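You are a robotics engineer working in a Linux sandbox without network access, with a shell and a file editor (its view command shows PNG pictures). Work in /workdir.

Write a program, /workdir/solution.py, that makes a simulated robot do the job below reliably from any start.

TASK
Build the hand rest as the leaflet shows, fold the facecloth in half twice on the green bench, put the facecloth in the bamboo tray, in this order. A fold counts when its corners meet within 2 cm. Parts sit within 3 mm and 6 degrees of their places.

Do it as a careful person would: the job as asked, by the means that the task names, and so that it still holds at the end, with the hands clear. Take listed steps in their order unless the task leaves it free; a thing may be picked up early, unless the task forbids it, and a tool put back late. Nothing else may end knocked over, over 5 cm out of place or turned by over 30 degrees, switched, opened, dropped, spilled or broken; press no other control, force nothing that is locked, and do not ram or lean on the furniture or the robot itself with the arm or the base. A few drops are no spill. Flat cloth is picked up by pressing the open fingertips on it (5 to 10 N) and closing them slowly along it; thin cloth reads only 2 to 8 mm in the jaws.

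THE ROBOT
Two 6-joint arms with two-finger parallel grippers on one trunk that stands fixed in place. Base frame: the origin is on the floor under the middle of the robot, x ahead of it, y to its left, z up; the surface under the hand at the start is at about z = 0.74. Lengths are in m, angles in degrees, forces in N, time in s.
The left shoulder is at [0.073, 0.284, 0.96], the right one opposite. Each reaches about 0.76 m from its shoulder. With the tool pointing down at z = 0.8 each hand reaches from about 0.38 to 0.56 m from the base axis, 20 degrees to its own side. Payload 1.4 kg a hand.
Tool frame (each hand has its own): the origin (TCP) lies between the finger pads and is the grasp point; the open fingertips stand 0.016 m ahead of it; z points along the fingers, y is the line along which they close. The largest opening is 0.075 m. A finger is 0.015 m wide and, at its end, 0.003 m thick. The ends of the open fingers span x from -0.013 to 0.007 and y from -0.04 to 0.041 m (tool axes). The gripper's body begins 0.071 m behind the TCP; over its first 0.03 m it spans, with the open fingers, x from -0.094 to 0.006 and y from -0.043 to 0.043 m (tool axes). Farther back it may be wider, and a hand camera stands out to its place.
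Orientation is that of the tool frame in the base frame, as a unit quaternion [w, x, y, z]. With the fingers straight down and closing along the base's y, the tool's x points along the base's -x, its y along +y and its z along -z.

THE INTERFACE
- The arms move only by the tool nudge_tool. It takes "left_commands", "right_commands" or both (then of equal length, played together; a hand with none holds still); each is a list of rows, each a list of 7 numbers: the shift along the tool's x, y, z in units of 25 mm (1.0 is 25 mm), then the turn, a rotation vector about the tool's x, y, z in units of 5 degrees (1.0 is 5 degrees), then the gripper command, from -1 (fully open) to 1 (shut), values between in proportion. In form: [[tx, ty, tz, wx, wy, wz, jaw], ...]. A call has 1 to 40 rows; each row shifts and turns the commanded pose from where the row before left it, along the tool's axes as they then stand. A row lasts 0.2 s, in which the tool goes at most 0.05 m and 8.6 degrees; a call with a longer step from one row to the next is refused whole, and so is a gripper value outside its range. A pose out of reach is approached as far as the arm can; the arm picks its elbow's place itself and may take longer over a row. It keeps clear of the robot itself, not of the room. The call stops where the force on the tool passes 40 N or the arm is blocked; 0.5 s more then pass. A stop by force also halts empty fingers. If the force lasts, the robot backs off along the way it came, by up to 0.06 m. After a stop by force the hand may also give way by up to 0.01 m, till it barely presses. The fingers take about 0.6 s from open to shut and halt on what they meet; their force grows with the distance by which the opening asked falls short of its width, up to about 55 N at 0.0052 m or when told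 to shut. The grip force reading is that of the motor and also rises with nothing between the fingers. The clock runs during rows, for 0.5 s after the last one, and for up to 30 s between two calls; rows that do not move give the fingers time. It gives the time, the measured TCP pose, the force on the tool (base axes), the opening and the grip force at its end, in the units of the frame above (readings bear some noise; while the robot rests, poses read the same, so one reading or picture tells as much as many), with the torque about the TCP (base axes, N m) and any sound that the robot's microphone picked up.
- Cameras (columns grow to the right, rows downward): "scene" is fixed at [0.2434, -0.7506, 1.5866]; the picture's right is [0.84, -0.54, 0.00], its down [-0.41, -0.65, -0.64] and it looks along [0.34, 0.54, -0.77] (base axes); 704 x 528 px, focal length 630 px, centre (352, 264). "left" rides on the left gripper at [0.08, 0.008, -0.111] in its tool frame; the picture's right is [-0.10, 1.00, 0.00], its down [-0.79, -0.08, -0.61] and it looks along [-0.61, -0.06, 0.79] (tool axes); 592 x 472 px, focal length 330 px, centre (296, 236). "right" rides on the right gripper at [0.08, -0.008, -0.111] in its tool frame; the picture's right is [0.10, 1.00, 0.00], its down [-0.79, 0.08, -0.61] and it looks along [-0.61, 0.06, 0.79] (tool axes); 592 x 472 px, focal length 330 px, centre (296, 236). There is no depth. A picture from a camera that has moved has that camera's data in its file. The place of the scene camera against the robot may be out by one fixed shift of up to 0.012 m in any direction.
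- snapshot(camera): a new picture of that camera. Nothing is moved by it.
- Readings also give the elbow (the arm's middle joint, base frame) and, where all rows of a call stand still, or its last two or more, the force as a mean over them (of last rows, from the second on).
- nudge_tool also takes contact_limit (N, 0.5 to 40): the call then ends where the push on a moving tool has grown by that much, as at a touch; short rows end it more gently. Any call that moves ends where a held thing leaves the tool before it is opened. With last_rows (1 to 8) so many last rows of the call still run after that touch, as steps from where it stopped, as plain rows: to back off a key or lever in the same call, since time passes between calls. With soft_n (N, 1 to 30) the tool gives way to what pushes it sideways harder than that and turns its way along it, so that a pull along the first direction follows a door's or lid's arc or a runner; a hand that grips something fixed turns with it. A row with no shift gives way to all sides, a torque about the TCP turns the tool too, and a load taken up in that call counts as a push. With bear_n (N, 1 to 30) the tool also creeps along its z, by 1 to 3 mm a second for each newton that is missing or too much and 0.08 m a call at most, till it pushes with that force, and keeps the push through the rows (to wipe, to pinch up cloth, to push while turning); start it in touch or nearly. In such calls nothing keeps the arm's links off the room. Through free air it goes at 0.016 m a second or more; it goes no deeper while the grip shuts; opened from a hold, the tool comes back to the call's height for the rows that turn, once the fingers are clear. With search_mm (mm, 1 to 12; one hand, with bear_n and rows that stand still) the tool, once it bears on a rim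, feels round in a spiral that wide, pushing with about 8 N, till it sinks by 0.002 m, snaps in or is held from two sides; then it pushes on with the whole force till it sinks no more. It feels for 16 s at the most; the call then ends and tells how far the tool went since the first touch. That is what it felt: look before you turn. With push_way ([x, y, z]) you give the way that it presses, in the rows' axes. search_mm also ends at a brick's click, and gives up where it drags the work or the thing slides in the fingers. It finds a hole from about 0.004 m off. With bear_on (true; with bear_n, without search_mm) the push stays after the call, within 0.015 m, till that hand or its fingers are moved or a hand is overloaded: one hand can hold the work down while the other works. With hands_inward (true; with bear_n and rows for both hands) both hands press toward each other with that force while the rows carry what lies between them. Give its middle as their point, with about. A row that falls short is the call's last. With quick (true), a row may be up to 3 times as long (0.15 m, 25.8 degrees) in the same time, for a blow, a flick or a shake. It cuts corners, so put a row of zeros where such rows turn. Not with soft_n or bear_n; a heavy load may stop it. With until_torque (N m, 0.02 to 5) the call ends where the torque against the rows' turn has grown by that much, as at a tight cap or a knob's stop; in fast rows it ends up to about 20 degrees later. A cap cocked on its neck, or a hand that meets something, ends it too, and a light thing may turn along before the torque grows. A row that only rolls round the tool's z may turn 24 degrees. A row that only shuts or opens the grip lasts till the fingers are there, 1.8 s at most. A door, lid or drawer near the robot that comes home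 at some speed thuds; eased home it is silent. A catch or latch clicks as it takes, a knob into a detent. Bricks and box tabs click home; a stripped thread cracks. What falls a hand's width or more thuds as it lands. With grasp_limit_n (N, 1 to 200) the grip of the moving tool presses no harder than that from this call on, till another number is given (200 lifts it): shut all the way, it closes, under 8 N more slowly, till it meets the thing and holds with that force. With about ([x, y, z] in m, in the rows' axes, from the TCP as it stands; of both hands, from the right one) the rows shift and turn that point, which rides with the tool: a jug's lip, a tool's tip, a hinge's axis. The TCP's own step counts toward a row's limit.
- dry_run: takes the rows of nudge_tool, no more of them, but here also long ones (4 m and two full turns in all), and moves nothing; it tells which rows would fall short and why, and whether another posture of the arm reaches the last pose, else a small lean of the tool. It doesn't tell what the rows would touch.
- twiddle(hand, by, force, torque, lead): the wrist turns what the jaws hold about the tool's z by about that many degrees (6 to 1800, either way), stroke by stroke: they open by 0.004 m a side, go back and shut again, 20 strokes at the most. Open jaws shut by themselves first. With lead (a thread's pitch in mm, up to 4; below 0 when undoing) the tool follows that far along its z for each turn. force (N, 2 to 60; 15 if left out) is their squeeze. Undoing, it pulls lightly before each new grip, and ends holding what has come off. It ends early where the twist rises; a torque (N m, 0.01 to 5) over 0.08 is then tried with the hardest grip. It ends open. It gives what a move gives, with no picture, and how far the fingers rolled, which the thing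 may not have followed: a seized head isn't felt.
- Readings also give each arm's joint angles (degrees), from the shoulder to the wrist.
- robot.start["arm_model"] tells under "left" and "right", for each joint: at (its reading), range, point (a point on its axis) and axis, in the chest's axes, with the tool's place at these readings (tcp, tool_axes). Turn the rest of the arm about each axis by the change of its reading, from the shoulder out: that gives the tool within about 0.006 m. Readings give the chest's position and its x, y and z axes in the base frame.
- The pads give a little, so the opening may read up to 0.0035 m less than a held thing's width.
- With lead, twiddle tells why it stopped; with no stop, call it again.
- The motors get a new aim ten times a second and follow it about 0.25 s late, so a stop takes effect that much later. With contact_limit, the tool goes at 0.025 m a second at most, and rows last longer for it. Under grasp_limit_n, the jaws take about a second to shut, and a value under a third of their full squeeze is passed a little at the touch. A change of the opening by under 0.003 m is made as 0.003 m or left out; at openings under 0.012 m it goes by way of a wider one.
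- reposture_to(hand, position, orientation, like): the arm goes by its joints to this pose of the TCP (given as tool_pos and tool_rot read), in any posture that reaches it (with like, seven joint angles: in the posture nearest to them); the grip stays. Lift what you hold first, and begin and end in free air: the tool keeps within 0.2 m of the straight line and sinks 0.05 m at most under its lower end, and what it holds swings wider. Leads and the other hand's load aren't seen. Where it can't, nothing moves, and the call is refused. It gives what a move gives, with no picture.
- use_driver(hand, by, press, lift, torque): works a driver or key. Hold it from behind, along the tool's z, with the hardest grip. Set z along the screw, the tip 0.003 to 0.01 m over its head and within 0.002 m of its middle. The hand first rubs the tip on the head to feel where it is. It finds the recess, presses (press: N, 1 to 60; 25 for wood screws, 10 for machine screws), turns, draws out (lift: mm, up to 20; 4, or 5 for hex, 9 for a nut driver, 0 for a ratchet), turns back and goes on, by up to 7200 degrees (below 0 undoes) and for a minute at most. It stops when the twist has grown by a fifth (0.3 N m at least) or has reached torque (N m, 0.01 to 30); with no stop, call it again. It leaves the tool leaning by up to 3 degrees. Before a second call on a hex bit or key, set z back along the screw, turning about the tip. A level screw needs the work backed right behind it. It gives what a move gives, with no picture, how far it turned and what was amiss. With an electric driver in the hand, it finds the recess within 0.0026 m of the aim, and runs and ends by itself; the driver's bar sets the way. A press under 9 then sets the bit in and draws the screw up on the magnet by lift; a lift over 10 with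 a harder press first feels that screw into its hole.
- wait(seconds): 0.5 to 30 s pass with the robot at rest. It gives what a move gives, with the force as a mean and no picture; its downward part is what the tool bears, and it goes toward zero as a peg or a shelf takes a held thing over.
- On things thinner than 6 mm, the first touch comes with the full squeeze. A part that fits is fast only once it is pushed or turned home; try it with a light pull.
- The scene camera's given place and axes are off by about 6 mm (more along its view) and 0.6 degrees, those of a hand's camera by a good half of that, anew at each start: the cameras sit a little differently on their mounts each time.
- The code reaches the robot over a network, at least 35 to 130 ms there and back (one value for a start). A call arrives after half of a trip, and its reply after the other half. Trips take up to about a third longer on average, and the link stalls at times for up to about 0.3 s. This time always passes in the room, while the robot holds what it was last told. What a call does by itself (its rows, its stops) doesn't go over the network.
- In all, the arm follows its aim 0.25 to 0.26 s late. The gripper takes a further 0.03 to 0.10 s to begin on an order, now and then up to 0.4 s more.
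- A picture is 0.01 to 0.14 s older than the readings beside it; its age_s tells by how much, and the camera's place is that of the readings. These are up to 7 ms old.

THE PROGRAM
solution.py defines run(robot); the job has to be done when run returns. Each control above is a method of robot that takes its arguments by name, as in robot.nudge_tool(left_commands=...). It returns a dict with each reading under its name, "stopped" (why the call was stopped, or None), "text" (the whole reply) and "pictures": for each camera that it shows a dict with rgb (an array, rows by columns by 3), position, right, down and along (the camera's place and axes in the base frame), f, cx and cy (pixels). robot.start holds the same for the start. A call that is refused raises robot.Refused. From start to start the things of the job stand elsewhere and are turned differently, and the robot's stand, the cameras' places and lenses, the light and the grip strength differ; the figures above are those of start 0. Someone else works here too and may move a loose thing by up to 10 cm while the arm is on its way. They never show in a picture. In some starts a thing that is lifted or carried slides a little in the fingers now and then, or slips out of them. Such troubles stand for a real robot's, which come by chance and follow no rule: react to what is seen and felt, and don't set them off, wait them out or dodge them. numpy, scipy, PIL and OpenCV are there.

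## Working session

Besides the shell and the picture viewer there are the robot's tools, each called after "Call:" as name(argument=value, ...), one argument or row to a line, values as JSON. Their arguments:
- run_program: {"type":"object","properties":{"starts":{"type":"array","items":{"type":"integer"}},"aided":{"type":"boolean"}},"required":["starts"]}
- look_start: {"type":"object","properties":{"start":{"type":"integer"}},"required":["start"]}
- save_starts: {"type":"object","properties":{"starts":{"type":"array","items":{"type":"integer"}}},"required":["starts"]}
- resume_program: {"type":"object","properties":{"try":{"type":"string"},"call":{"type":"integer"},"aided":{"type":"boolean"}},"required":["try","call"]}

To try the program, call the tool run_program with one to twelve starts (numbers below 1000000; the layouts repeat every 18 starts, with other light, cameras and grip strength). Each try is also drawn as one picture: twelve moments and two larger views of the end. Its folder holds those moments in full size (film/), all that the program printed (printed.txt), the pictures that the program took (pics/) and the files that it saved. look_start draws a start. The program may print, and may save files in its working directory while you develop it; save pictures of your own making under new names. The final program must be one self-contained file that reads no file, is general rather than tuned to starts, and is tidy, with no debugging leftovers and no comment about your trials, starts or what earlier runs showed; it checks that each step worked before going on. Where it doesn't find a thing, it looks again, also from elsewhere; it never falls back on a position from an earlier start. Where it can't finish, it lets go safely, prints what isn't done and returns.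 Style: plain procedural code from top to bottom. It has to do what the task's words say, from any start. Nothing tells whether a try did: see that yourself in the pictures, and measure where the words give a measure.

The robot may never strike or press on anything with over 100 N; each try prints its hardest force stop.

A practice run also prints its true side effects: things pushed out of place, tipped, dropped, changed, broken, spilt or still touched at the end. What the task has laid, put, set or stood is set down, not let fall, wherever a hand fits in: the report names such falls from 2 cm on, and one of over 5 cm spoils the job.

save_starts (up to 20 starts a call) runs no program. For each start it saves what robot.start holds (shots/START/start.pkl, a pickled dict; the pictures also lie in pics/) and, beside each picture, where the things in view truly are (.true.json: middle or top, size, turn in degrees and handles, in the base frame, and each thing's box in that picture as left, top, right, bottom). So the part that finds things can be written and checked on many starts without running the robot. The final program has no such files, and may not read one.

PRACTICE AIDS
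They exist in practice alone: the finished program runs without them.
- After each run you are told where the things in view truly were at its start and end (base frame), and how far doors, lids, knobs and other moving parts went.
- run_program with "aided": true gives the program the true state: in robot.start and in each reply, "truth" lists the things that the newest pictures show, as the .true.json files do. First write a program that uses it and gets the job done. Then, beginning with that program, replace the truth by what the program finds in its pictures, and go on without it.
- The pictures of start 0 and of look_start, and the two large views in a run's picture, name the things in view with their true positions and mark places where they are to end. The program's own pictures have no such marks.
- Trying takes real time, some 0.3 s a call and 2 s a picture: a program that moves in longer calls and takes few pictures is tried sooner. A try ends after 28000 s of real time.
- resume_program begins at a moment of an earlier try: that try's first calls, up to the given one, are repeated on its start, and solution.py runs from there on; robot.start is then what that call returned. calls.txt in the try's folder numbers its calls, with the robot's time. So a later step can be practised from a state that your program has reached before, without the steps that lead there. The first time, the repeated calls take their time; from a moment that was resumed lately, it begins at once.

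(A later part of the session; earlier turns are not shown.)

```bash
cd /workdir; cat src/a_base.py src/c_things.py src/f_reach.py
```

```text
import cv2
import numpy as np
from scipy import ndimage
from scipy.optimize import least_squares
from scipy.spatial.transform import Rotation

UP = np.array([0.0, 0.0, 1.0])
HANDS = ("left", "right")
MAX_OPENING = 0.075
TIP = 0.016
S = {}


class Unfinished(Exception):
    """A step that could not be brought about."""


# ---------------------------------------------------------------- geometry

def unit(v):
    v = np.asarray(v, float)
    return v / max(np.linalg.norm(v), 1e-12)


def wrap(angle, period=360.0):
    return (angle + period / 2) % period - period / 2


def way(heading):
    return np.array([np.cos(np.radians(heading)), np.sin(np.radians(heading)), 0.0])


def heading_of(v):
    return float(np.degrees(np.arctan2(v[1], v[0])))


def turn(axis, degrees):
    return Rotation.from_rotvec(unit(axis) * np.radians(degrees)).as_matrix()


def ramp(value, zero, one):
    return np.clip((value - zero) / (one - zero), 0, 1)


def rotvec(R):
    return Rotation.from_matrix(R).as_rotvec()


def frame(R, p):
    T = np.eye(4)
    T[:3, :3] = R
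    T[:3, 3] = p
    return T


def inverse(T):
    return frame(T[:3, :3].T, -T[:3, :3].T @ T[:3, 3])


def apply(T, points):
    return np.asarray(points, float) @ T[:3, :3].T + T[:3, 3]


def shifted(T, v):
    return frame(T[:3, :3], T[:3, 3] + v)


def nudge(x):
    """The pose for a shift and a rotation vector."""
    return frame(Rotation.from_rotvec(x[3:]).as_matrix(), x[:3])


def offset(A, B):
    """The shift and rotation vector, in A's axes, that lead to B."""
    D = inverse(A) @ B
    return np.concatenate([D[:3, 3], rotvec(D[:3, :3])])


def spread(*sizes):
    """Covariance of a pose from its three shifts (m) and three turns (degrees)."""
    return np.diag((np.concatenate([sizes[:3], np.radians(sizes[3:])]) + 1e-7) ** 2)


def blend(A, B, s):
    R = A[:3, :3] @ Rotation.from_rotvec(s * rotvec(A[:3, :3].T @ B[:3, :3])).as_matrix()
    return frame(R, (1 - s) * A[:3, 3] + s * B[:3, 3])


def down_pose(p, heading, pitch=0.0, roll=0.0):
    """Fingers down, camera looking along heading; pitch swings the tips that way, roll to its left."""
    ahead, left = way(heading), way(heading + 90)
    R = np.column_stack([-ahead, left, -UP])
    return frame(turn(ahead, roll) @ turn(left, -pitch) @ R, p)


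# ---------------------------------------------------------------- arm model

def read_arm_model(start):
    chest = frame(np.array(start["chest axes"]).T, start["chest position"])
    S["arm"] = {}
    for hand in HANDS:
        model = start["arm_model"][hand]
        P, A, at = apply(chest, model["point"]), np.array(model["axis"]), model["at"]
        wrist = P[5] + A[5] * np.dot(P[6] - P[5], A[5])
        upper, fore = P[3] - P[1], P[4] - P[3]
        bend = np.degrees(np.arccos(np.dot(unit(upper), unit(fore))))
        S["arm"][hand] = dict(
            base=np.array([P[0][0], P[0][1], P[1][2]]), offset=np.linalg.norm((P[1] - P[0])[:2]),
            links=[np.linalg.norm(v) for v in (upper, fore, wrist - P[4])],
            wrist=np.array(model["tool_axes"]) @ (wrist - apply(chest, model["tcp"])),
            kink=at[3] - bend, range=np.array(model["range"])[[0, 1, 3, 4, 5, 6]], sign=A[0][2])


def joints(hand, T):
    """Joint angles for a tool pose and the length by which the arm could still stretch."""
    arm = S["arm"][hand]
    l1, l2, l3 = arm["links"]
    z = T[:3, 2]
    w = apply(T, arm["wrist"]) - arm["base"]
    azimuth = heading_of(w)
    out, side = way(azimuth), way(azimuth + 90)
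    slope = np.arctan2(z @ out, z[2]) % (2 * np.pi)
    r = w @ out - arm["offset"] - l3 * np.sin(slope)
    h = w[2] - l3 * np.cos(slope)
    d = np.hypot(r, h)
    bend = np.arccos(np.clip((d * d - l1 * l1 - l2 * l2) / (2 * l1 * l2), -1, 1))
    q2 = np.degrees(np.arctan2(r, h) - np.arctan2(l2 * np.sin(bend), l1 + l2 * np.cos(bend)))
    q3 = np.degrees(bend) + arm["kink"]
    q5 = 90 - np.degrees(np.arcsin(np.clip(z @ side, -1, 1))) * arm["sign"]
    y0 = unit(side - z * (z @ side))
    q6 = np.degrees(np.arctan2(np.cross(y0, T[:3, 1]) @ z, y0 @ T[:3, 1])) * arm["sign"]
    return np.array([azimuth * arm["sign"], q2, q3, np.degrees(slope) - q2 - q3, q5, q6]), l1 + l2 - d


def tool_at(hand, q):
    """The tool pose for these joint angles."""
    arm = S["arm"][hand]
    out, side = way(q[0] * arm["sign"]), way(q[0] * arm["sign"] + 90)
    slopes = np.radians([q[1], q[1] + q[2] - arm["kink"], q[1] + q[2] + q[3]])
    links = np.outer(np.sin(slopes), out) + np.outer(np.cos(slopes), UP)
    swing = np.radians(90 - q[4]) * arm["sign"]
    z = np.cos(swing) * links[2] + np.sin(swing) * side
    y = turn(z, q[5] * arm["sign"]) @ unit(side - z * (z @ side))
    R = np.column_stack([np.cross(y, z), y, z])
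    return frame(R, arm["base"] + arm["offset"] * out + arm["links"] @ links - R @ arm["wrist"])


def joint_axes(hand, T):
    """A point on each joint's axis and its direction, with the tool at T."""
    arm = S["arm"][hand]
    l1, l2, l3 = arm["links"]
    q = joints(hand, T)[0]
    out, side = way(q[0] * arm["sign"]), way(q[0] * arm["sign"] + 90)
    link = lambda angle: np.sin(np.radians(angle)) * out + np.cos(np.radians(angle)) * UP
    shoulder, wrist = arm["base"] + arm["offset"] * out, apply(T, arm["wrist"])
    last = link(q[1] + q[2] + q[3])
    points = [arm["base"], shoulder, shoulder + l1 * link(q[1]), wrist - l3 * last, wrist, wrist]
    return np.array(points), np.array([UP, side, side, side, np.cross(side, last), T[:3, 2]])


def bent(hand, T, angles):
    """The tool's pose once the joints have turned on by these angles (radians)."""
    points, axes = joint_axes(hand, T)
    for point, R in zip(points[::-1], Rotation.from_rotvec(axes * angles[:, None]).as_matrix()[::-1]):
        T = frame(R, point - R @ point) @ T
    return T


# ---------------------------------------------------------------- moving

def take(reply):
    S["now"] = reply
    return reply


def pose(hand):
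    w, x, y, z = S["now"][hand + "_tool_rot"]
    return frame(Rotation.from_quat([x, y, z, w]).as_matrix(), S["now"][hand + "_tool_pos"])


def opening(hand):
    return S["now"][hand + "_opening"]


def jaw_value(width):
    return float(np.clip(1 - 2 * width / MAX_OPENING, -1, 1))


def row(A, B, width):
    D = inverse(A) @ B
    return [*map(float, D[:3, 3] / 0.025), *map(float, np.degrees(rotvec(D[:3, :3])) / 5), jaw_value(width)]


def play(paths, widths=None, **options):
    """Run each hand through its list of commanded poses, one a row."""
    rows = {}
    for hand, path in paths.items():
        asked = np.broadcast_to((widths or {}).get(hand, S["jaw"][hand]), len(path))
        rows[hand] = [row(A, B, w) for A, B, w in zip([S["aim"][hand]] + list(path), path, asked)]
        S["jaw"][hand] = float(asked[-1])
    count = len(next(iter(rows.values())))
    for i in range(0, count, 40):
        reply = take(S["robot"].nudge_tool(**{h + "_commands": r[i:i + 40] for h, r in rows.items()}, **options))
        reply["short"] = "out of reach" in reply["text"]
        if reply["stopped"] or reply["short"]:
            log_cut(reply)  #dev
            break
    for hand, path in paths.items():
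        S["aim"][hand] = pose(hand) if reply["stopped"] or reply["short"] or options.get("bear_n") else path[-1]
    return reply


def route(legs, speed, spin=30.0):
    """For each hand, poses along straight legs through its goals, in step with each other and eased at both ends."""
    knots = {hand: [S["aim"][hand]] + list(goals) for hand, goals in legs.items()}
    times = np.max([[max(np.linalg.norm(B[:3, 3] - A[:3, 3]) / speed, np.degrees(np.linalg.norm(offset(A, B)[3:])) / spin, 1e-6)
                     for A, B in zip(poses, poses[1:])] for poses in knots.values()], axis=0)
    ends = np.concatenate([[0], np.cumsum(times)])
    n = int(np.ceil(ends[-1] / 0.2)) + 2
    steps = np.minimum(np.minimum(np.arange(n) + 1, n - np.arange(n)), 2.0) ** 1.3
    stages = np.interp(np.cumsum(steps) / steps.sum() * ends[-1], ends, np.arange(len(ends)) - 1e-9)
    return {hand: [blend(poses[int(s)], poses[int(s) + 1], s % 1) for s in stages] for hand, poses in knots.items()}


def sweep(hand, A, B):
    """Poses from A to B with the joints turning evenly."""
    a, b = joints(hand, A)[0], joints(hand, B)[0]
    return [tool_at(hand, a + s * (b - a)) for s in np.linspace(0, 1, int(np.abs(b - a).max() / 8) + 3)[1:-1]] + [B]


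def move(hand, *goals, speed=0.18, width=None, **options):
    return play(route({hand: goals}, speed), None if width is None else {hand: width}, **options)


def set_jaws(hand, width, rows=1, **options):
    widths = np.linspace(S["jaw"][hand], width, rows + 1)[1:]
    return play({hand: [S["aim"][hand]] * rows}, {hand: widths}, **options)


def begin(robot):
    S.clear()
    S["robot"] = robot
    take(robot.start)
    read_arm_model(robot.start)
    S["aim"] = {hand: pose(hand) for hand in HANDS}
    S["jaw"] = {hand: MAX_OPENING for hand in HANDS}


# ---------------------------------------------------------------- the kit (each frame in the middle of its part)

BENCH_Z = 0.74
TRAY_SIZE = (0.235, 0.286, 0.022)
WELL_SIZE, WELL_MIDDLE, WELL_FLOOR = (0.219, 0.209), (0.0, -0.031), -0.004
HOLES, HOLE_WIDTH = ((-0.0697, 0.1105), (0.0697, 0.1105)), 0.0243
POCKETS, POCKET_SIZE = ((-0.0507, 0.0), (0.0507, 0.0)), (0.0813, 0.0396)
SIZE = dict(leg=(0.0228, 0.0228, 0.070), bridge=(0.198, 0.0495, 0.019), cushion=(0.080, 0.038, 0.024))

TRAY_EDGES = join(
    edge(ring(TRAY_SIZE[:2], 0.0115, 0.0099)), edge(ring((0.234, 0.2855), 0.0115, -0.011), facing=1),
    edge(ring(WELL_SIZE, 0.006, 0.0098, WELL_MIDDLE), bright=1),
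    *[edge(ring((HOLE_WIDTH, HOLE_WIDTH), HOLE_WIDTH / 2, 0.0095, hole), bright=1) for hole in HOLES])
TOP_EDGES = dict(bridge=join(*[edge(ring(POCKET_SIZE, 0.0, 0.008, pocket, 0.003), bright=1) for pocket in POCKETS]),
                 cushion=edge(ring(SIZE["cushion"][:2], 0.003, -0.007, step=0.003), facing=1, bright=-1))


def body(size, layers):
    """Points on a convex part, from its layers: height, inset and corner radius."""
    angles = [way(a) for a in np.arange(0, 360, 10) + 5]
    return np.array([np.sign(d) * [size[0] / 2 - inset - r, size[1] / 2 - inset - r, 0] + r * d + z * UP
                     for z, inset, r in layers for d in angles])


SURFACE = dict(
    leg=body(SIZE["leg"], [(s * z, inset, 0.0114 - inset) for s in (-1, 1) for z, inset in ((0.035, 0.0015), (0.0335, 0))]),
    bridge=body(SIZE["bridge"], [(-0.0095, 0, 0.005), (0.0088, 0, 0.005), (0.0095, 0.0007, 0.0043)]),
    cushion=body(SIZE["cushion"], [(-0.0115, 0.0002, 0.003), (-0.007, 0, 0.003), (0.006, 0.0006, 0.006),
                                   (0.009, 0.0015, 0.005), (0.011, 0.004, 0.003), (0.0117, 0.007, 0.0)]))


def edges_of(kind, squeeze=1.0):
    """The edges of a part as a function of the eye's place; squeeze: the share of its width left in a grip."""
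    scale = np.array([1.0, squeeze, 1.0])

    def edges(eye):
        outline = silhouette(SURFACE[kind] * scale, eye, 0.002 if kind == "leg" else 0.003)
        if kind in TOP_EDGES and eye[2] > 0.02:
            return join(outline, dict(TOP_EDGES[kind], p=TOP_EDGES[kind]["p"] * scale))
        return outline
    return edges


# The places in the order of the leaflet: the part, its middle in the tray's frame and how deep it sinks in.
SEATS = [("leg", (*HOLES[0], 0.031), 0.015), ("leg", (*HOLES[1], 0.031), 0.015), ("bridge", (0.0, HOLES[0][1], 0.065), 0.0105),
         ("cushion", (POCKETS[0][0], HOLES[0][1], 0.081), 0.0055), ("cushion", (POCKETS[1][0], HOLES[0][1], 0.081), 0.0055)]
TRAY_BOXES = [((0, 0.108, 0), (0.235, 0.070, 0.022)), ((0, -0.139, 0), (0.235, 0.008, 0.022)), ((0, 0, -0.0075), (0.235, 0.286, 0.007)),
              ((-0.1135, 0, 0), (0.008, 0.286, 0.022)), ((0.1135, 0, 0), (0.008, 0.286, 0.022))]
REST_BOX = ((0.0, HOLES[0][1], 0.041), (*SIZE["bridge"][:2], 0.104))


# ---------------------------------------------------------------- moving among things

def box_points(low, high, step):
    grid = np.stack(np.meshgrid(*[np.linspace(a, b, int((b - a) / step) + 2) for a, b in zip(low, high)]), -1).reshape(-1, 3)
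    return grid[(np.isclose(grid, low) | np.isclose(grid, high)).any(1)]


FINGER_POINTS = np.vstack([FINGER_OUT[:1], FINGER_IN[:2], walk(FINGER_OUT, 0.008)[0], walk(FINGER_IN, 0.008)[0]])
BODY_POINTS = np.vstack([box_points((-0.094, -0.055, -0.10), (0.008, 0.055, -0.071), 0.022),
                         box_points((-0.08, -0.036, -0.21), (-0.008, 0.036, -0.13), 0.04),
                         box_points((0.03, -0.025, -0.135), (0.10, 0.025, -0.095), 0.03)])


def gripper_points(width):
    finger = FINGER_POINTS + [0, width / 2, 0]
    return np.vstack([finger, finger * [1, -1, 1], BODY_POINTS])


OPEN_GRIPPER = gripper_points(MAX_OPENING)


def slack(hand, T):
    """Degrees left to the nearest joint stop; a nearly straight arm and the robot's own stand count as stops."""
    arm, (q, stretch), points = S["arm"][hand], joints(hand, T), apply(T, OPEN_GRIPPER)
    q = q - np.degrees(S["x"][ARM[hand]][JOINTS]) * [arm["sign"], 1, 1, 1, arm["sign"], arm["sign"]]
    stand = np.maximum(np.maximum(points[:, 0] - 0.167, points[:, 2] - 0.877), np.abs(points[:, 1]) - 0.425).min()
    column = np.linalg.norm(points[:, :2] - arm["base"][:2], axis=1).min() - 0.078
    elbow = 150 + 16 * ramp(T[2, 3], 0.9, 0.84) - q[2]
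    return min((q - arm["range"][:, 0]).min(), (arm["range"][:, 1] - q).min(), elbow, 1000 * min(stretch - 0.008, stand, column))


def within_reach(hand, T):
    """T, with the tool leaning outward as little as the arm needs to get there."""
    axis = way(heading_of(T[:3, 3] - S["arm"][hand]["base"]) - 90)
    options = [frame(turn(axis, lean) @ T[:3, :3], T[:3, 3]) for lean in range(0, 43, 3)]
    return max(options, key=lambda P: min(slack(hand, P), 3.0))


def rest_box():
    """The room that the finished hand rest takes up."""
    return tray() @ frame(np.eye(3), REST_BOX[0]), REST_BOX[1]


def obstacles(but=None):
    if not S["bamboo"]:
        return []
    parts = [rest_box()] if len(S["built"]) == len(SEATS) else part_boxes(but)
    return parts + [(tray() @ frame(np.eye(3), middle), size) for middle, size in TRAY_BOXES]


def gap_to(points, B, size):
    gap = np.abs((points - B[:3, 3]) @ B[:3, :3]) - np.array(size) / 2
    return (np.linalg.norm(np.maximum(gap, 0), axis=1) + np.minimum(gap.max(1), 0)).min()


def clearance(points, boxes):
    """The least distance from these points to the boxes and the bench."""
    return min([points[:, 2].min() - BENCH_Z] + [gap_to(points, *box) for box in boxes])


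def go(hand, *goals, **options):
    """Straight legs to true poses."""
    return move(hand, *[reading_for(hand, goal) for goal in goals], **options)


def travel(hand, goal, load=None, width=None, speed=0.2, but=None):
    """Rise as little as is needed to clear everything, swing over, and come down to goal."""
    boxes, points = obstacles(but), gripper_points(max(S["jaw"][hand], opening(hand), width or 0))
    if S["cloth"]:
        boxes.append((frame(np.eye(3), S["cloth"]["middle"]), (0.36, 0.36, 0.07)))
    points = points if load is None else np.vstack([points, load])
    for _ in range(3):
        start = here(hand)
        for height in np.arange(min(start[2, 3], goal[2, 3]), 1.2, 0.01):
            A, B = (within_reach(hand, shifted(T, UP * (height - T[2, 3]))) if height > T[2, 3] else T for T in (start, goal))
            path = sweep(hand, A, B)
            checks = [blend(P, Q, s) for P, Q in zip([A] + path, path) for s in (0, 0.5, 1)]
            if all(clearance(apply(T, points), boxes) > 0.014 for T in checks):
                break
        A, B = reading_for(hand, A), reading_for(hand, B)
        if height > start[2, 3] and width and start[2, 3] < BENCH_Z + 0.06:
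            move(hand, A, speed=speed)
        reply = move(hand, *[A][:int(height > start[2, 3])], *sweep(hand, A, B), speed=speed, width=width)
        if not (reply["short"] or reply["stopped"]) or np.linalg.norm(pose(hand)[:3, 3] - B[:3, 3]) < 0.02:
            return go(hand, goal, speed=speed) if height > goal[2, 3] else reply
    return reply


def correct(hand, goal):
    """Add what the soft arm still lacks of goal to its command."""
    miss = offset(pose(hand), reading_for(hand, goal))
    return move(hand, S["aim"][hand] @ nudge(miss), speed=0.06)


def settle(hand, goal, within=0.0012, tries=3):
    for _ in range(tries):
        miss = offset(here(hand), goal)
        if np.linalg.norm(miss[:3]) + 0.04 * np.linalg.norm(miss[3:]) < within or correct(hand, goal)["stopped"]:
            break


def ease_off(hand):
    """Take the push off what the hand bears on: a stop on touch sets its command to where it is."""
    for _ in range(3):
        if move(hand, shifted(S["aim"][hand], -0.008 * UP), speed=0.02, contact_limit=0.5)["stopped"]:
            break


def rise(hand, height, speed=0.08):
    """Lift straight up by at least about this much."""
    top = pose(hand)[2, 3] + height
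    for _ in range(4):
        if pose(hand)[2, 3] < top - 0.006:
            reply = move(hand, shifted(S["aim"][hand], (top - pose(hand)[2, 3]) * UP), speed=speed)
            if reply["stopped"] or reply["short"]:
                break


def vantage(hand, target, distance, swing=0.0):
    """A pose from which the hand's camera sees target above the fingers, or as near to one as the arm gets."""
    base, options = S["arm"][hand]["base"], []
    for more in np.arange(0, 0.3, 0.03):
        for pitch in range(-20, 45, 5):
            T = down_pose([0, 0, 0], heading_of(target - base) + swing, pitch)
            T = shifted(T, target - apply(T @ S["mount"][hand], (distance + more) * unit([0, -0.27, 1])))
            room = min(slack(hand, T) - 8, 500 * (np.linalg.norm((T[:3, 3] - base)[:2]) - 0.16), 500 * (T[0, 3] - 0.16))
            options.append((abs(pitch) + 300 * more - 20 * min(room, 0), T))
    return min(options, key=lambda option: option[0])[1]


def parking(hand):
    base = S["arm"][hand]["base"]
    heading = 45 * np.sign(base[1])
    return down_pose(base * [1, 1, 0] + 0.24 * way(heading) + 0.97 * UP, heading)


def park(hand):
    if np.linalg.norm(here(hand)[:3, 3] - parking(hand)[:3, 3]) > 0.04:
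        travel(hand, parking(hand), width=MAX_OPENING, speed=0.25)


def other(hand):
    return HANDS[1 - HANDS.index(hand)]
```

```bash
cd /workdir; cat src/g_build.py; cat exp/e20.py
```

```text
# ---------------------------------------------------------------- the hand rest

GRIP_HEIGHT = dict(leg=0.010, bridge=0.0025, cushion=0.0045)
BRIDGE = 2


def locate_tray(hand, guesses, load=None):
    """Look where the tray is thought to be, and round about, till all of it is seen; calibrate the hand on it."""
    spots = list(guesses) + [np.array([x, y * np.sign(S["arm"][hand]["base"][1]), BENCH_Z])
                             for x, y in ((0.42, 0.3), (0.42, 0.05), (0.35, 0.5), (0.55, 0.2))]
    for _ in range(8):
        if not spots:
            break
        travel(hand, vantage(hand, spots.pop(0), 0.40), load, MAX_OPENING if load is None else None)
        view = look(hand)
        fit = search_tray(view)
        log('locate', hand, fit['share'], fit['count'], fit['T'][:3, 3])  #dev
        if fit["share"] > 0.78 and fit["count"] > (250 if S["built"] else 330):
            moved = offset(tray(), fit["T"])
            if not S["bamboo"] or hand in S["bamboo"] or np.linalg.norm(moved[:2]) > 0.06 or abs(moved[5]) > 0.2:
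                loosen(TRAY, np.eye(3), 0.0)
                S["x"][TRAY] = [*fit["T"][:2, 3], np.radians(heading_of(fit["T"][:3, 0]))]
            if see_tray(view, part_boxes(), fit["T"])["good"]:
                if hand not in S["bamboo"]:
                    note_bamboo(view)
                if hand in S["bamboo"]:
                    return view
        if fit["share"] > 0.7 and len(guesses) < 4:
            guesses = [*guesses, fit["T"][:3, 3]]
            spots.insert(0, fit["T"][:3, 3] + 0.03 * way(120 * len(guesses)))
    raise Unfinished("the tray was not found")


def find_tray(start):
    """First finding of the tray, beginning with what the pictures at the start suggest."""
    views = [hand_view(hand, start["pictures"][hand]) for hand in HANDS] + [view_of(start["pictures"]["scene"])]
    fit = max((search_tray(view) for view in views), key=lambda fit: fit["merit"] + fit["count"] / 3000)
    hand = min(HANDS, key=lambda h: np.linalg.norm(fit["T"][:3, 3] - S["arm"][h]["base"]))
    park(other(hand))
    return locate_tray(hand, [fit["T"][:3, 3]])


def tray_view(hand, more=()):
    """A picture from where the hand is, set right by the tray; None if the tray is not where it was."""
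    view = look(hand)
    fit = see_tray(view, part_boxes() + list(more))
    log('  tray', round(fit['share'], 2), fit['count'])  #dev
    return view if fit["good"] or fit["count"] < 60 else None


def overview(hand, swing=0.0, aside=(0, 0, 0), distance=0.36, more=()):
    if hand in S["bamboo"]:
        travel(hand, vantage(hand, tray()[:3, 3] + aside, distance, swing), width=MAX_OPENING)
        view = tray_view(hand, more)
        if view:
            return view
    return locate_tray(hand, [tray()[:3, 3]])


def note_parts(view):
    """Bring the list of loose parts up to date with a picture."""
    built = [(tray() @ part["T"], SIZE[part["kind"]]) for part in S["built"].values()]
    for kind in SIZE:
        found = [dict(kind=kind, T=inverse(tray()) @ T) for T in find_parts(view, kind, built)]
        missed = [part for part in S["loose"] if part["kind"] == kind and
                  all(np.linalg.norm(part["T"][:3, 3] - new["T"][:3, 3]) > 0.035 for new in found)]
        left = sum(seat[0] == kind for index, seat in enumerate(SEATS) if index not in S["built"])
        S["loose"] = [part for part in S["loose"] if part["kind"] != kind] + (found + missed)[:left]
    log('  loose', [(p['kind'][0], mm(p['T'][:3, 3]).tolist(), round(float(p['T'][2, 2]), 1)) for p in S['loose']])  #dev


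def loose_parts(hand, kind):
    """The known loose parts of this kind; while parts are missing, look for them from several sides."""
    looks = [(30, (0, 0, 0)), (-30, (0, 0, 0)), (35, 0.13 * way(-90)), (-35, 0.13 * way(90)), (0, 0.14 * way(180)), (0, 0.12 * way(0))]
    for count, (swing, aside) in enumerate(looks + [(None, None)]):
        parts = [part for part in S["loose"] if part["kind"] == kind]
        if parts and (count >= 2 or len(S["loose"]) + len(S["built"]) == len(SEATS)):
            return parts
        if swing is None:
            raise Unfinished("no loose %s was found" % kind)
        note_parts(overview(hand, swing, aside))


def seat_pose(index):
    """Where a part is to sit; a cushion's place goes by the bridge as it was last seen."""
    kind, middle, _ = SEATS[index]
    if kind == "cushion" and BRIDGE in S["built"]:
        return tray() @ S["built"][BRIDGE]["T"] @ frame(np.eye(3), np.subtract(middle, SEATS[BRIDGE][1]))
    return tray() @ frame(np.eye(3), middle)


def likes(kind, T):
    """The poses that look the same as T and leave the part's y axis level."""
    if kind != "leg":
        return [T @ frame(turn(UP, yaw), 0) for yaw in (0, 180)]
    axis = T[:3, 2] * np.sign(T[2, 2] or 1)
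    if axis[2] > 0.9:
        return [frame(np.column_stack([np.cross(y, axis), y, axis]), T[:3, 3])
                for y in (unit(np.cross(axis, way(yaw))) for yaw in range(0, 360, 15))]
    return [frame(np.column_stack([np.cross(y, z), y, z]), T[:3, 3])
            for z in (axis, -axis) for y in (unit(np.cross(UP, axis)), unit(np.cross(axis, UP)))]


def grip_on(kind, pitch):
    """The tool's pose in the frame of a part that it holds."""
    T = down_pose([0, 0, GRIP_HEIGHT[kind] + 0.012 * (abs(pitch) > 45)], 0, pitch)
    return shifted(T, 0.002 * T[:3, 0] - (0.008 - 0.002 * (kind == "leg")) * T[:3, 2])


def jaws_for(kind):
    return min(SIZE[kind][1] + 0.022, MAX_OPENING)


def awkwardness(hand, T, width, boxes):
    """Cost of working at a pose: little reach or room left, a leaning tool, little of the tray in view."""
    lean = np.degrees(np.arccos(np.clip(-T[2, 2], -1, 1)))
    if lean > 66:
        return 1e4
    reach = min(slack(hand, T), slack(hand, shifted(T, 0.05 * UP)) + 2)
    if reach < -10:
        return 1e3 - reach
    room = clearance(apply(T, gripper_points(width)), boxes)
    c = apply(inverse(T @ S["mount"][hand]) @ tray(), TRAY_EDGES["p"][::6])
    u, v = (c[:, :2] / np.maximum(c[:, 2:], 0.01)).T
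    seen = ((np.abs(u) < 0.88) & (v > -0.7) & (v < 0.4 * np.abs(u) - 0.1)).mean()
    return 15 * max(0, 9 - reach) + 3e4 * max(0, 0.002 - room) + lean / 2 + 0.05 * abs(joints(hand, T)[0][5]) + 40 * max(0, 0.4 - seen)


def plan_grip(hand, part, index):
    """The grip that best suits both taking the part and seating it: cost, the tool in the part's frame, the part."""
    kind, boxes, plans = part["kind"], obstacles(part), []
    T = tray() @ part["T"]
    for pitch in range(-25, 36, 5) if abs(T[2, 2]) > 0.9 else [-65, -60, -55, -50, 50, 55, 60, 65]:
        grip = grip_on(kind, pitch)
        put = min(awkwardness(hand, G @ grip, SIZE[kind][1] + 0.012, boxes) for G in likes(kind, seat_pose(index)))
        plans += [(put + awkwardness(hand, P @ grip, jaws_for(kind), boxes), inverse(T) @ P @ grip, part) for P in likes(kind, T)]
    return min(plans, key=lambda plan: plan[0])


def follow_part(hand, part):
    """Look at a loose part from near by; False if it is no longer there."""
    view = tray_view(hand)
    if not view:
        return False
    doubt = spread(0.003, 0.003, 0.002, 2, 2, 3) if part.get("perched") else spread(0.004, 0.004, 0.0005, 0.3, 0.3, 3)
    fit = fit_part(view, part["kind"], tray() @ part["T"], doubt, part_boxes(part))
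    log('  part', round(fit['share'], 2), fit['count'], round(fit['colour'], 2), mm(offset(tray() @ part['T'], fit['T'])), off_truth(part['kind'], fit['T']))  #dev
    if fit["good"]:
        part["T"] = inverse(tray()) @ fit["T"]
    return fit["good"]


def forget(part):
    S["loose"] = [known for known in S["loose"] if known is not part]


def holding(hand, kind):
    return SIZE[kind][1] - 0.009 < opening(hand) < SIZE[kind][1] + 0.004


def take_part(hand, part, grip):
    """Pick a part up; gives its pose in the tool's frame, or None if it was gone or is not held."""
    kind = part["kind"]
    goal = lambda height=0.0: shifted(tray() @ part["T"] @ grip, height * UP)
    travel(hand, goal(0.05), width=jaws_for(kind))
    there = follow_part(hand, part)
    if there:
        correct(hand, goal(0.03))
        there = not correct(hand, goal())["stopped"]
        settle(hand, goal(), 0.002)
        there = there and follow_part(hand, part)
    forget(part)
    if there:
        settle(hand, goal(), 0.003)
        held = inverse(here(hand)) @ tray() @ part["T"]
        squared = Rotation.from_rotvec(np.cross(held[:3, :3] @ grip[:3, 1], [0, 1, 0])).as_matrix()
        set_jaws(hand, 0.0, 4)
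        show('closed', hand)  #dev
        if holding(hand, kind):
            return frame(squared @ held[:3, :3], held[:3, 3] * [1, 0, 1])
        set_jaws(hand, jaws_for(kind), 3)
    go(hand, shifted(here(hand), 0.06 * UP), speed=0.1)
    return None


def in_hand(view, kind, held):
    """How the part lies in the fingers, and whether it has slid from where it was held."""
    tool, T = view["tool"], view["tool"] @ held
    edges = edges_of(kind, min(1.0, (opening(view["hand"]) + 0.0013) / SIZE[kind][1]))
    near = fit_edges(view, edges, T, in_axes(held[:3, :3], spread(0.001, 0.001, 0.001, 0.5, 0.7, 0.5)), scales=SCALES[2:])
    far = best_fit(view, edges, T, in_axes(held[:3, :3], spread(0.007, 0.001, 0.007, 0.5, 8, 0.5)), (), 8, 0.95, (-0.5, 0.5, -1, 1))
    worth = [fit["share"] + colour_match(view, kind, fit["T"], []) for fit in (near, far)]
    slid = near["share"] < 0.65 and far["share"] > 0.7 and worth[1] > worth[0] + 0.25
    log('  hand', [(round(f['share'], 2), f['count'], round(w, 2), mm(np.kron(np.eye(2), held[:3, :3]) @ offset(T, f['T']))[[0, 2, 4]].tolist()) for f, w in zip((near, far), worth)], 'SLID' * int(slid), off_truth(kind, (far if slid else near)['T']))  #dev
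    return inverse(tool) @ (far if slid else near)["T"], slid


def see_bridge(view, blockers):
    """Bring the seated bridge's pose up to date, for it has some play on its legs."""
    bridge, seat = S["built"][BRIDGE], seat_pose(BRIDGE)
    fit = best_fit(view, edges_of("bridge"), tray() @ bridge["T"], spread(0.001, 0.001, 0.0005, 0.2, 0.2, 0.4), blockers + part_boxes(bridge))
    log('  bridge', round(fit['share'], 2), fit['count'], mm(offset(seat, fit['T'])), off_truth('bridge', fit['T']))  #dev
    if fit["share"] > 0.6 and fit["count"] > 30 and np.linalg.norm(offset(seat, fit["T"])[:3]) < 0.005:
        bridge["T"] = inverse(tray()) @ fit["T"]


def seat_part(hand, index, held):
    """Carry the part to its place and sink it in."""
    kind, _, depth = SEATS[index]
    if held[2, 2] > 0:
        held = held @ frame(turn([1, 0, 0], 180), 0)
    spin = inverse(seat_pose(index)) @ min(likes(kind, seat_pose(index)), key=lambda G: awkwardness(
        hand, G @ inverse(held), SIZE[kind][1] + 0.012, obstacles()))
    taken = held
    goal = lambda gap: shifted(seat_pose(index) @ spin @ inverse(held), (depth + gap) * UP)
    travel(hand, goal(0.016), apply(held, SURFACE[kind][::3]), speed=0.13)
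    for attempt in range(4):
        for gap in (0.011, 0.007, 0.004):
            if not holding(hand, kind):
                return
            view = tray_view(hand, [(here(hand) @ held, SIZE[kind])])
            if not view:
                view = locate_tray(hand, [tray()[:3, 3]], apply(held, SURFACE[kind][::3]))
                travel(hand, goal(0.016), apply(held, SURFACE[kind][::3]), speed=0.13)
                continue
            held, slid = in_hand(view, kind, taken)
            taken = held if slid else taken
            if kind == "cushion":
                see_bridge(view, [(view["tool"] @ held, SIZE[kind])])
            correct(hand, goal(gap))
        for _ in range(4):
            if np.linalg.norm((here(hand) @ held)[:2, 3] - seat_pose(index)[:2, 3]) > 0.0007:
                correct(hand, goal(0.003))
        log('  over', mm(offset(seat_pose(index) @ spin, here(hand) @ held)))  #dev
        if np.linalg.norm((here(hand) @ held)[:2, 3] - seat_pose(index)[:2, 3]) > 0.004 and attempt < 3:
            continue
        if attempt % 2 == 0:
            move(hand, shifted(S["aim"][hand], -(depth + 0.022) * UP), speed=0.03)
        else:
            play({hand: [S["aim"][hand]] * 5}, bear_n=12, search_mm=4, push_way=list(map(float, -pose(hand)[2, :3])))
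        high = (here(hand) @ held)[2, 3] - seat_pose(index)[2, 3]
        show('pressed', hand); log('  high', round(high * 1000, 1), mm(offset(seat_pose(index) @ spin, here(hand) @ held)))  #dev
        ease_off(hand)
        show('eased', hand)  #dev
        if high < max(0.25 * depth, 0.002) or attempt == 3:
            return
        rise(hand, depth + 0.012 - high)


def misfit(view, index):
    """By how much the part's outline lies off its place in the picture (None if little of it is seen), and its pose."""
    kind, seat = SEATS[index][0], seat_pose(index)
    others = [(shifted(B, -0.0015 * UP), size) for B, size in part_boxes() if np.linalg.norm(B[:3, 3] - seat[:3, 3]) > 0.01]
    others += [(tray() @ frame(np.eye(3), TRAY_BOXES[0][0]), TRAY_BOXES[0][1])]
    fit = fit_part(view, kind, seat, spread(0.003, 0.003, 0.003, 2.5, 2.5, 2), others)
    X, u, across, _ = seen_edges(view, edges_of(kind), fit["T"], others)
    if len(X) < 30:
        return None, fit["T"]
    shift = ((u - project(view, apply(seat @ inverse(fit["T"]), X))) * across).sum(1)
    off = np.percentile(np.abs(shift) * np.linalg.norm(X - view["T"][:3, 3], axis=1) / view["f"], 90)
    log('  sits', index, round(fit['share'], 2), fit['count'], round(fit['colour'], 2), mm(offset(seat, fit['T'])), 'off', round(off * 1000, 1), in_tray(kind))  #dev
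    return off if fit["share"] > 0.6 and (fit["colour"] > 0.2 or fit["share"] > 0.8) else np.inf, fit["T"]


def inspect(hand, indices):
    """Look at these parts from the side of the rest; one that two pictures show out of place counts as loose again."""
    seat = seat_pose(BRIDGE)
    swing = wrap(heading_of(seat[:3, 1]) - heading_of(seat[:3, 3] - S["arm"][hand]["base"]), 180)
    swing = float(np.clip(swing, -45, 45))
    doubted = {index: [] for index in indices}
    for turned in (swing, 0.4 * swing - 25 * np.sign(swing or 1), 0.7 * swing):
        view = overview(hand, turned, 0.8 * (seat[:3, 3] - tray()[:3, 3]), 0.28)
        if max(S["built"]) > BRIDGE:
            see_bridge(view, [])
        for index in list(doubted):
            off, T = misfit(view, index)
            if off is not None:
                doubted[index].append((off, T))
                if off < 0.0017:
                    del doubted[index]
        if all(len(sightings) >= 2 for sightings in doubted.values()):
            break
    for index, sightings in doubted.items():
        if sightings:
            off, T = min(sightings, key=lambda sighting: sighting[0])
            part = S["built"].pop(index)
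            if np.isfinite(off):
                S["loose"].append(dict(part, T=inverse(tray()) @ T, perched=True))
    return view


def build_hand_rest(hand):
    for _ in range(14):
        missing = [index for index in range(len(SEATS)) if index not in S["built"]]
        if not missing:
            return
        index, kind = missing[0], SEATS[missing[0]][0]
        parts = loose_parts(hand, kind)
        parts = [part for part in parts if part.get("perched")] or parts
        cost, grip, part = min((plan_grip(hand, part, index) for part in parts), key=lambda plan: plan[0])
        log('=====', index, kind, hand, round(cost), mm(part['T'][:3, 3]), 'lean', np.degrees(np.arccos(min(1, -grip[2, 2]))).round())  #dev
        if cost > 1000:
            forget(part)
            continue
        held = take_part(hand, part, grip)
        if held is not None:
            seat_part(hand, index, held)
            S["built"][index] = dict(kind=kind, T=inverse(tray()) @ seat_pose(index))
            set_jaws(hand, SIZE[kind][1] + 0.014, 3)
            rise(hand, 0.05)
            loosen(TRAY, np.diag([0.001, 0.001, 0.007]) ** 2)
            inspect(hand, [k for k in S["built"] if SEATS[k][0] == kind])
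        if index not in S["built"] and not any(part.get("perched") for part in S["loose"]):
            note_parts(overview(hand))
    raise Unfinished("the hand rest is not complete")

def box_log(c):
    log('BOX', mm(np.linalg.norm(box_of(c) - np.roll(box_of(c), 1, 0), axis=1)[:2]), round(c['area'], 4))

def job(robot):
    dev_begin(robot); start_filter(S['robot'].start)
    S.update(loose=[], built={}, bamboo={}, bench=0, cloth=None)
    view = find_tray(S['robot'].start); note_parts(view); first = view['hand']
    note_bench(chart(view))
    build_hand_rest(first)
    park(first); meet_tray(other(first))
    c = survey()
    for k in range(9):
        S['squares'] = squares()
        cshow('state')
        where = spread_out(c)
        if where is None: break
        c = survey(where)
    else:
        return
    first_fold(c)
    cshow('folded')
    c = survey(apply(strip_place(), [0.15, 0.075, 0])); box_log(c)
    if c['area'] > 0.056: return
    second_fold(c)
    cshow('folded')
    c = survey(c['middle']); box_log(c)
    if c['area'] > 0.033: return
    park('left')
    overview('right')
    stow('right', c)
    cshow('stowed')
    c = survey(well()[:3, 3]); box_log(c)
    park('right'); park('left')

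def run(robot):
    try:
        job(robot)
    except Exception as e:
        import traceback
        log('FAILED', traceback.format_exc()[-700:])
```

```bash
cd /workdir; cat exp/l1.sh; ls runs | tail -15; cut -c1-230 runs/032_start0/log.txt | grep -v "survey\|shut\|seize" | head -90
```

```text
#!/bin/bash
# l1.sh run starts : compact cloth log
for s in ${2//,/ }; do echo "== $s"; grep -v -E 'survey|meet |target|locate|loose|TRUTH hang' /workdir/runs/$1_start$s/log.txt | sed -E 's/TRUTH state //; s/top [0-9.]* \[\[.*\]\] sides/sides/; s/ +/ /g; s/shut (left|right) \[[^]]*\] \[[^]]*\]/shut/; s/^\[ ?[0-9.]*\]//; s/seize (l|r)[a-z]* \[[^]]*\]/\1/; s/need \[[^]]*\]//; s/(\[[ -]*0\.[0-9]{2})[0-9]* +(-?0\.[0-9]{2})[0-9]* *\]/\1 \2]/g; s/([0-9])\. /\1 /g; s/([0-9])\.\]/\1]/g; s/laid .*/laid/' | tr '\n' ' ' | sed -E 's/ +/ /g; s/ (open [0-9.]* sides)/\n\1/g; s/TRUTH//g' | cut -c1-${W:-330}; echo; done
031_start7
031_start8
031_start9
032_start0
032_start12
032_start14
032_start16
032_start19
032_start2
032_start22
032_start23
032_start29
032_start3
032_start33
032_start8
[  10.3] locate right 0.9116247892379761 429 [ 0.4619 -0.4104  0.7578]
[  10.3]   loose [('l', [39.5, -116.0, 30.6], 1.0), ('l', [-50.2, -115.8, 30.5], 1.0), ('b', [0.3, 24.6, 6.1], 1.0), ('c', [56.2, -54.2, 7.6], 1.0), ('c', [-57.4, -55.6, 7.8], 1.0)]
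[  21.2] meet left 0.65 403
[  26.3] meet left 0.94 469
[  36.6] TRUTH state open 0.48 top 0.794 [[428, 248, 743], [363, 136, 752], [596, 139, 743], [561, 338, 746]] sides [130, 233, 202, 161] 
[  36.6] shape [125. 238. 233. 179.] [196. 179.] area 201
[  36.6] pair 570 92 yaw 3
[  36.6] target [0.44 0.19] cost 34 of 13
[  36.6] pull left [0.365  0.1475] -> [0.2674 0.0691]
[  56.2] TRUTH opened open 0.62 top 0.78 [[329, 244, 743], [277, 71, 745], [536, 102, 743], [552, 297, 745]] sides [181, 261, 196, 229] 
[  68.1] TRUTH state open 0.62 top 0.78 [[329, 244, 743], [274, 69, 743], [536, 102, 743], [552, 297, 745]] sides [183, 264, 196, 229] 
[  68.1] shape [167. 268. 238. 257.] [253. 211.] area 231
[  68.1] pair 219 26 yaw 0
[  68.1] target [0.43 0.16] cost 21 of 13
[  68.1] pull left [0.305 0.24 ] -> [0.3246 0.3425]
[  85.6] TRUTH opened open 0.72 top 0.778 [[351, 339, 743], [277, 173, 761], [530, 100, 743], [572, 299, 746]] sides [183, 264, 203, 225] 
[ 102.0] TRUTH state open 0.72 top 0.778 [[351, 339, 743], [277, 173, 761], [530, 100, 743], [572, 299, 746]] sides [183, 264, 203, 225] 
[ 102.0] shape [217. 257. 236. 252.] [231. 250.] area 249
[ 102.0] pair 17 17 yaw -13
[ 102.0] pair 17 17 yaw -13
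[ 133.4]   turn left 76 24
[ 133.4]   turn right 87 13
[ 145.7] TRUTH opened open 0.79 top 0.772 [[529, 105, 749], [559, -69, 769], [377, -215, 743], [307, 73, 746]] sides [178, 235, 296, 224] 
[ 154.5] TRUTH state open 0.82 top 0.787 [[529, 105, 749], [639, -105, 759], [377, -215, 743], [307, 73, 746]] sides [237, 285, 296, 224] 
[ 154.5] shape [297. 292. 225. 257.] [263. 269.] area 268
[ 154.5] pair 309 2 yaw 16
[ 154.5] target [ 0.43 -0.03] cost 18 of 13
[ 154.5] pull right [0.305  0.0725] -> [0.2574 0.0909]
[ 179.2] TRUTH opened open 0.99 top 0.752 [[544, 155, 743], [626, -124, 743], [348, -196, 743], [261, 84, 744]] sides [291, 287, 293, 292] 
[ 192.2] TRUTH state open 0.99 top 0.752 [[544, 155, 743], [626, -124, 743], [348, -196, 743], [261, 84, 744]] sides [291, 287, 293, 292] 
[ 192.2] shape [295. 281. 288. 287.] [282. 294.] area 293
[ 192.2] pair 341 2 yaw 15
[ 192.2] target [ 0.42 -0.02] cost 13 of 13
[ 192.2] pull right [ 0.3425 -0.1975] -> [ 0.2991 -0.1926]
[ 208.2] TRUTH opened open 1.0 top 0.751 [[548, 141, 743], [590, -154, 743], [300, -192, 743], [259, 90, 743]] sides [298, 292, 285, 293] 
[ 224.1] TRUTH state open 1.0 top 0.751 [[548, 141, 743], [590, -154, 743], [300, -192, 743], [259, 90, 743]] sides [298, 292, 285, 293] 
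[ 224.1] shape [285. 287. 293. 289.] [289. 288.] area 295
[ 224.1] pair 198 2 yaw 8
[ 224.1] target [ 0.42 -0.02] cost 13 of 13
[ 224.1] pull right [0.255 0.09 ] -> [0.2474 0.1009]
[ 243.2] TRUTH opened open 1.0 top 0.759 [[538, 143, 743], [585, -147, 743], [293, -185, 743], [256, 100, 755]] sides [294, 294, 288, 286] 
[ 256.2] TRUTH state open 1.0 top 0.751 [[538, 143, 743], [585, -147, 743], [293, -185, 743], [250, 103, 746]] sides [294, 294, 291, 291] 
[ 256.2] shape [291. 290. 289. 285.] [284. 293.] area 295
[ 256.2] pair 173 2 yaw 8
[ 256.2] target [ 0.42 -0.02] cost 13 of 13
[ 256.2] pull right [0.5275 0.1375] -> [0.5409 0.1526]
[ 256.2]   replanned 358
[ 260.4]   replanned 416
[ 260.4]   replanned 822
[ 265.6] TRUTH state open 1.0 top 0.751 [[538, 143, 743], [585, -147, 743], [293, -185, 743], [250, 103, 746]] sides [294, 294, 291, 291] 
[ 265.6] shape [293. 290. 289. 284.] [285. 292.] area 295
[ 265.6] pair 151 2 yaw 8
[ 265.6] target [ 0.42 -0.02] cost 13 of 13
[ 265.6] pull right [0.53   0.1375] -> [0.5409 0.1526]
[ 265.6]   replanned 355
[ 271.1]   replanned 352
[ 271.1]   replanned 722
[ 283.6] TRUTH state open 1.0 top 0.751 [[538, 143, 743], [585, -147, 743], [293, -185, 743], [250, 103, 746]] sides [294, 294, 291, 291] 
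[ 283.6] shape [290. 287. 291. 282.] [284. 291.] area 295
[ 283.6] pair 160 2 yaw 8
[ 283.6] target [ 0.42 -0.02] cost 13 of 13
[ 283.6] pull right [0.5275 0.1375] -> [0.5409 0.1526]
[ 283.6]   replanned 360
[ 287.7]   replanned 367
[ 287.7]   replanned 761
```

```bash
cd /workdir; cut -c1-200 runs/032_start29/log.txt | grep -v "survey\|shut" | head -70
```

```text
[  10.8] locate right 0.9265478849411011 366 [ 0.3338 -0.243   0.7572]
[  10.8]   loose [('l', [39.8, -115.4, 30.8], 1.0), ('b', [-0.2, 24.7, 6.5], 1.0), ('c', [57.1, -52.3, 7.5], 1.0), ('c', [-56.5, -52.5, 7.5], 1.0)]
[  21.9] meet left 0.89 408
[  33.5] TRUTH state open 0.48 top 0.796 [[302, 332, 743], [298, 205, 752], [494, 320, 743], [371, 470, 746]] sides [127, 227, 194, 154] 
[  33.5] shape [176. 123. 246. 229.] [186. 190.] area 202
[  33.5] pair 12 1181 yaw -59
[  33.5] target [0.44 0.29] cost 56 of 26
[  33.5] pull left [0.38 0.46] -> [0.4216 0.4999]
[  39.1]   seize left 1 [0.  2.5]
[  54.1] TRUTH opened open 0.57 top 0.797 [[273, 343, 743], [291, 213, 756], [495, 321, 743], [420, 507, 754]] sides [132, 231, 201, 221] 
[  68.2] TRUTH state open 0.57 top 0.797 [[273, 343, 743], [291, 213, 756], [495, 321, 743], [420, 507, 754]] sides [132, 231, 201, 221] 
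[  68.2] shape [251. 120. 248. 239.] [200. 225.] area 219
[  68.2] pair 7 1418 yaw -63
[  68.2] target [0.44 0.3 ] cost 69 of 26
[  68.2] pull left [0.5275 0.28  ] -> [0.6507 0.3   ]
[  71.6]   seize left 2 [2.5 5. ]
[  86.6] TRUTH opened open 0.83 top 0.765 [[272, 326, 743], [406, 151, 743], [631, 339, 743], [504, 499, 755]] sides [220, 293, 205, 290] 
[ 102.9] TRUTH state open 0.83 top 0.765 [[272, 326, 743], [406, 151, 743], [631, 339, 743], [504, 499, 755]] sides [220, 293, 205, 290] 
[ 102.9] shape [294. 238. 285. 229.] [264. 262.] area 263
[ 102.9] pair 15 1248 yaw -55
[ 102.9] target [0.44 0.29] cost 63 of 25
[ 106.6] pull right [0.2725 0.3275] -> [0.2293 0.29  ]
[ 106.6]   seize right 268 [0. 0.]
[ 106.6]   replanned 268
[ 106.6]   seize right 251 [0. 0.]
[ 106.6]   replanned 251
[ 106.6]   seize right 320 [0. 0.]
[ 106.6]   replanned 320
[ 120.8] TRUTH state open 0.83 top 0.765 [[272, 326, 743], [406, 151, 743], [631, 339, 743], [504, 499, 755]] sides [220, 293, 205, 290] 
[ 120.8] shape [288. 236. 292. 230.] [267. 259.] area 264
[ 120.8] pair 12 1261 yaw -54
[ 120.8] target [0.44 0.29] cost 63 of 25
[ 124.6] pull right [0.275  0.3275] -> [0.2293 0.29  ]
[ 124.6]   seize right 287 [0. 0.]
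[ 124.6]   replanned 287
[ 124.6]   seize right 269 [0. 0.]
[ 124.6]   replanned 269
[ 124.6]   seize right 336 [0. 0.]
[ 124.6]   replanned 336
[ 138.7] TRUTH state open 0.83 top 0.765 [[272, 326, 743], [406, 151, 743], [631, 339, 743], [504, 499, 755]] sides [220, 293, 205, 290] 
[ 138.7] shape [291. 236. 291. 233.] [267. 261.] area 264
[ 138.7] pair 15 1219 yaw -54
[ 138.7] target [0.44 0.29] cost 63 of 25
[ 142.7] pull right [0.275 0.325] -> [0.2293 0.29  ]
[ 142.7]   seize right 253 [0. 0.]
[ 142.7]   replanned 253
[ 142.7]   seize right 234 [0. 0.]
[ 142.7]   replanned 234
[ 142.7]   seize right 302 [0. 0.]
[ 142.7]   replanned 302
[ 156.9] TRUTH state open 0.83 top 0.765 [[272, 326, 743], [406, 151, 743], [631, 339, 743], [504, 499, 755]] sides [220, 293, 205, 290] 
[ 156.9] shape [288. 235. 288. 235.] [266. 259.] area 264
[ 156.9] pair 12 1259 yaw -55
[ 156.9] target [0.44 0.29] cost 63 of 25
[ 160.9] pull right [0.275  0.3275] -> [0.2293 0.29  ]
[ 160.9]   seize right 283 [0. 0.]
[ 160.9]   replanned 283
[ 160.9]   seize right 265 [0. 0.]
[ 160.9]   replanned 265
[ 160.9]   seize right 334 [0. 0.]
[ 160.9]   replanned 334
[ 175.3] TRUTH state open 0.83 top 0.765 [[272, 326, 743], [406, 151, 743], [631, 339, 743], [504, 499, 755]] sides [220, 293, 205, 290] 
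[ 175.3] shape [286. 235. 290. 235.] [266. 260.] area 264
[ 175.3] pair 12 1261 yaw -55
[ 175.3] target [0.44 0.29] cost 63 of 25
[ 179.2] pull right [0.2775 0.33  ] -> [0.2293 0.29  ]
[ 179.2]   seize right 327 [0. 0.]
[ 179.2]   replanned 327
[ 179.2]   seize right 310 [0. 0.]
[ 179.2]   replanned 310
```

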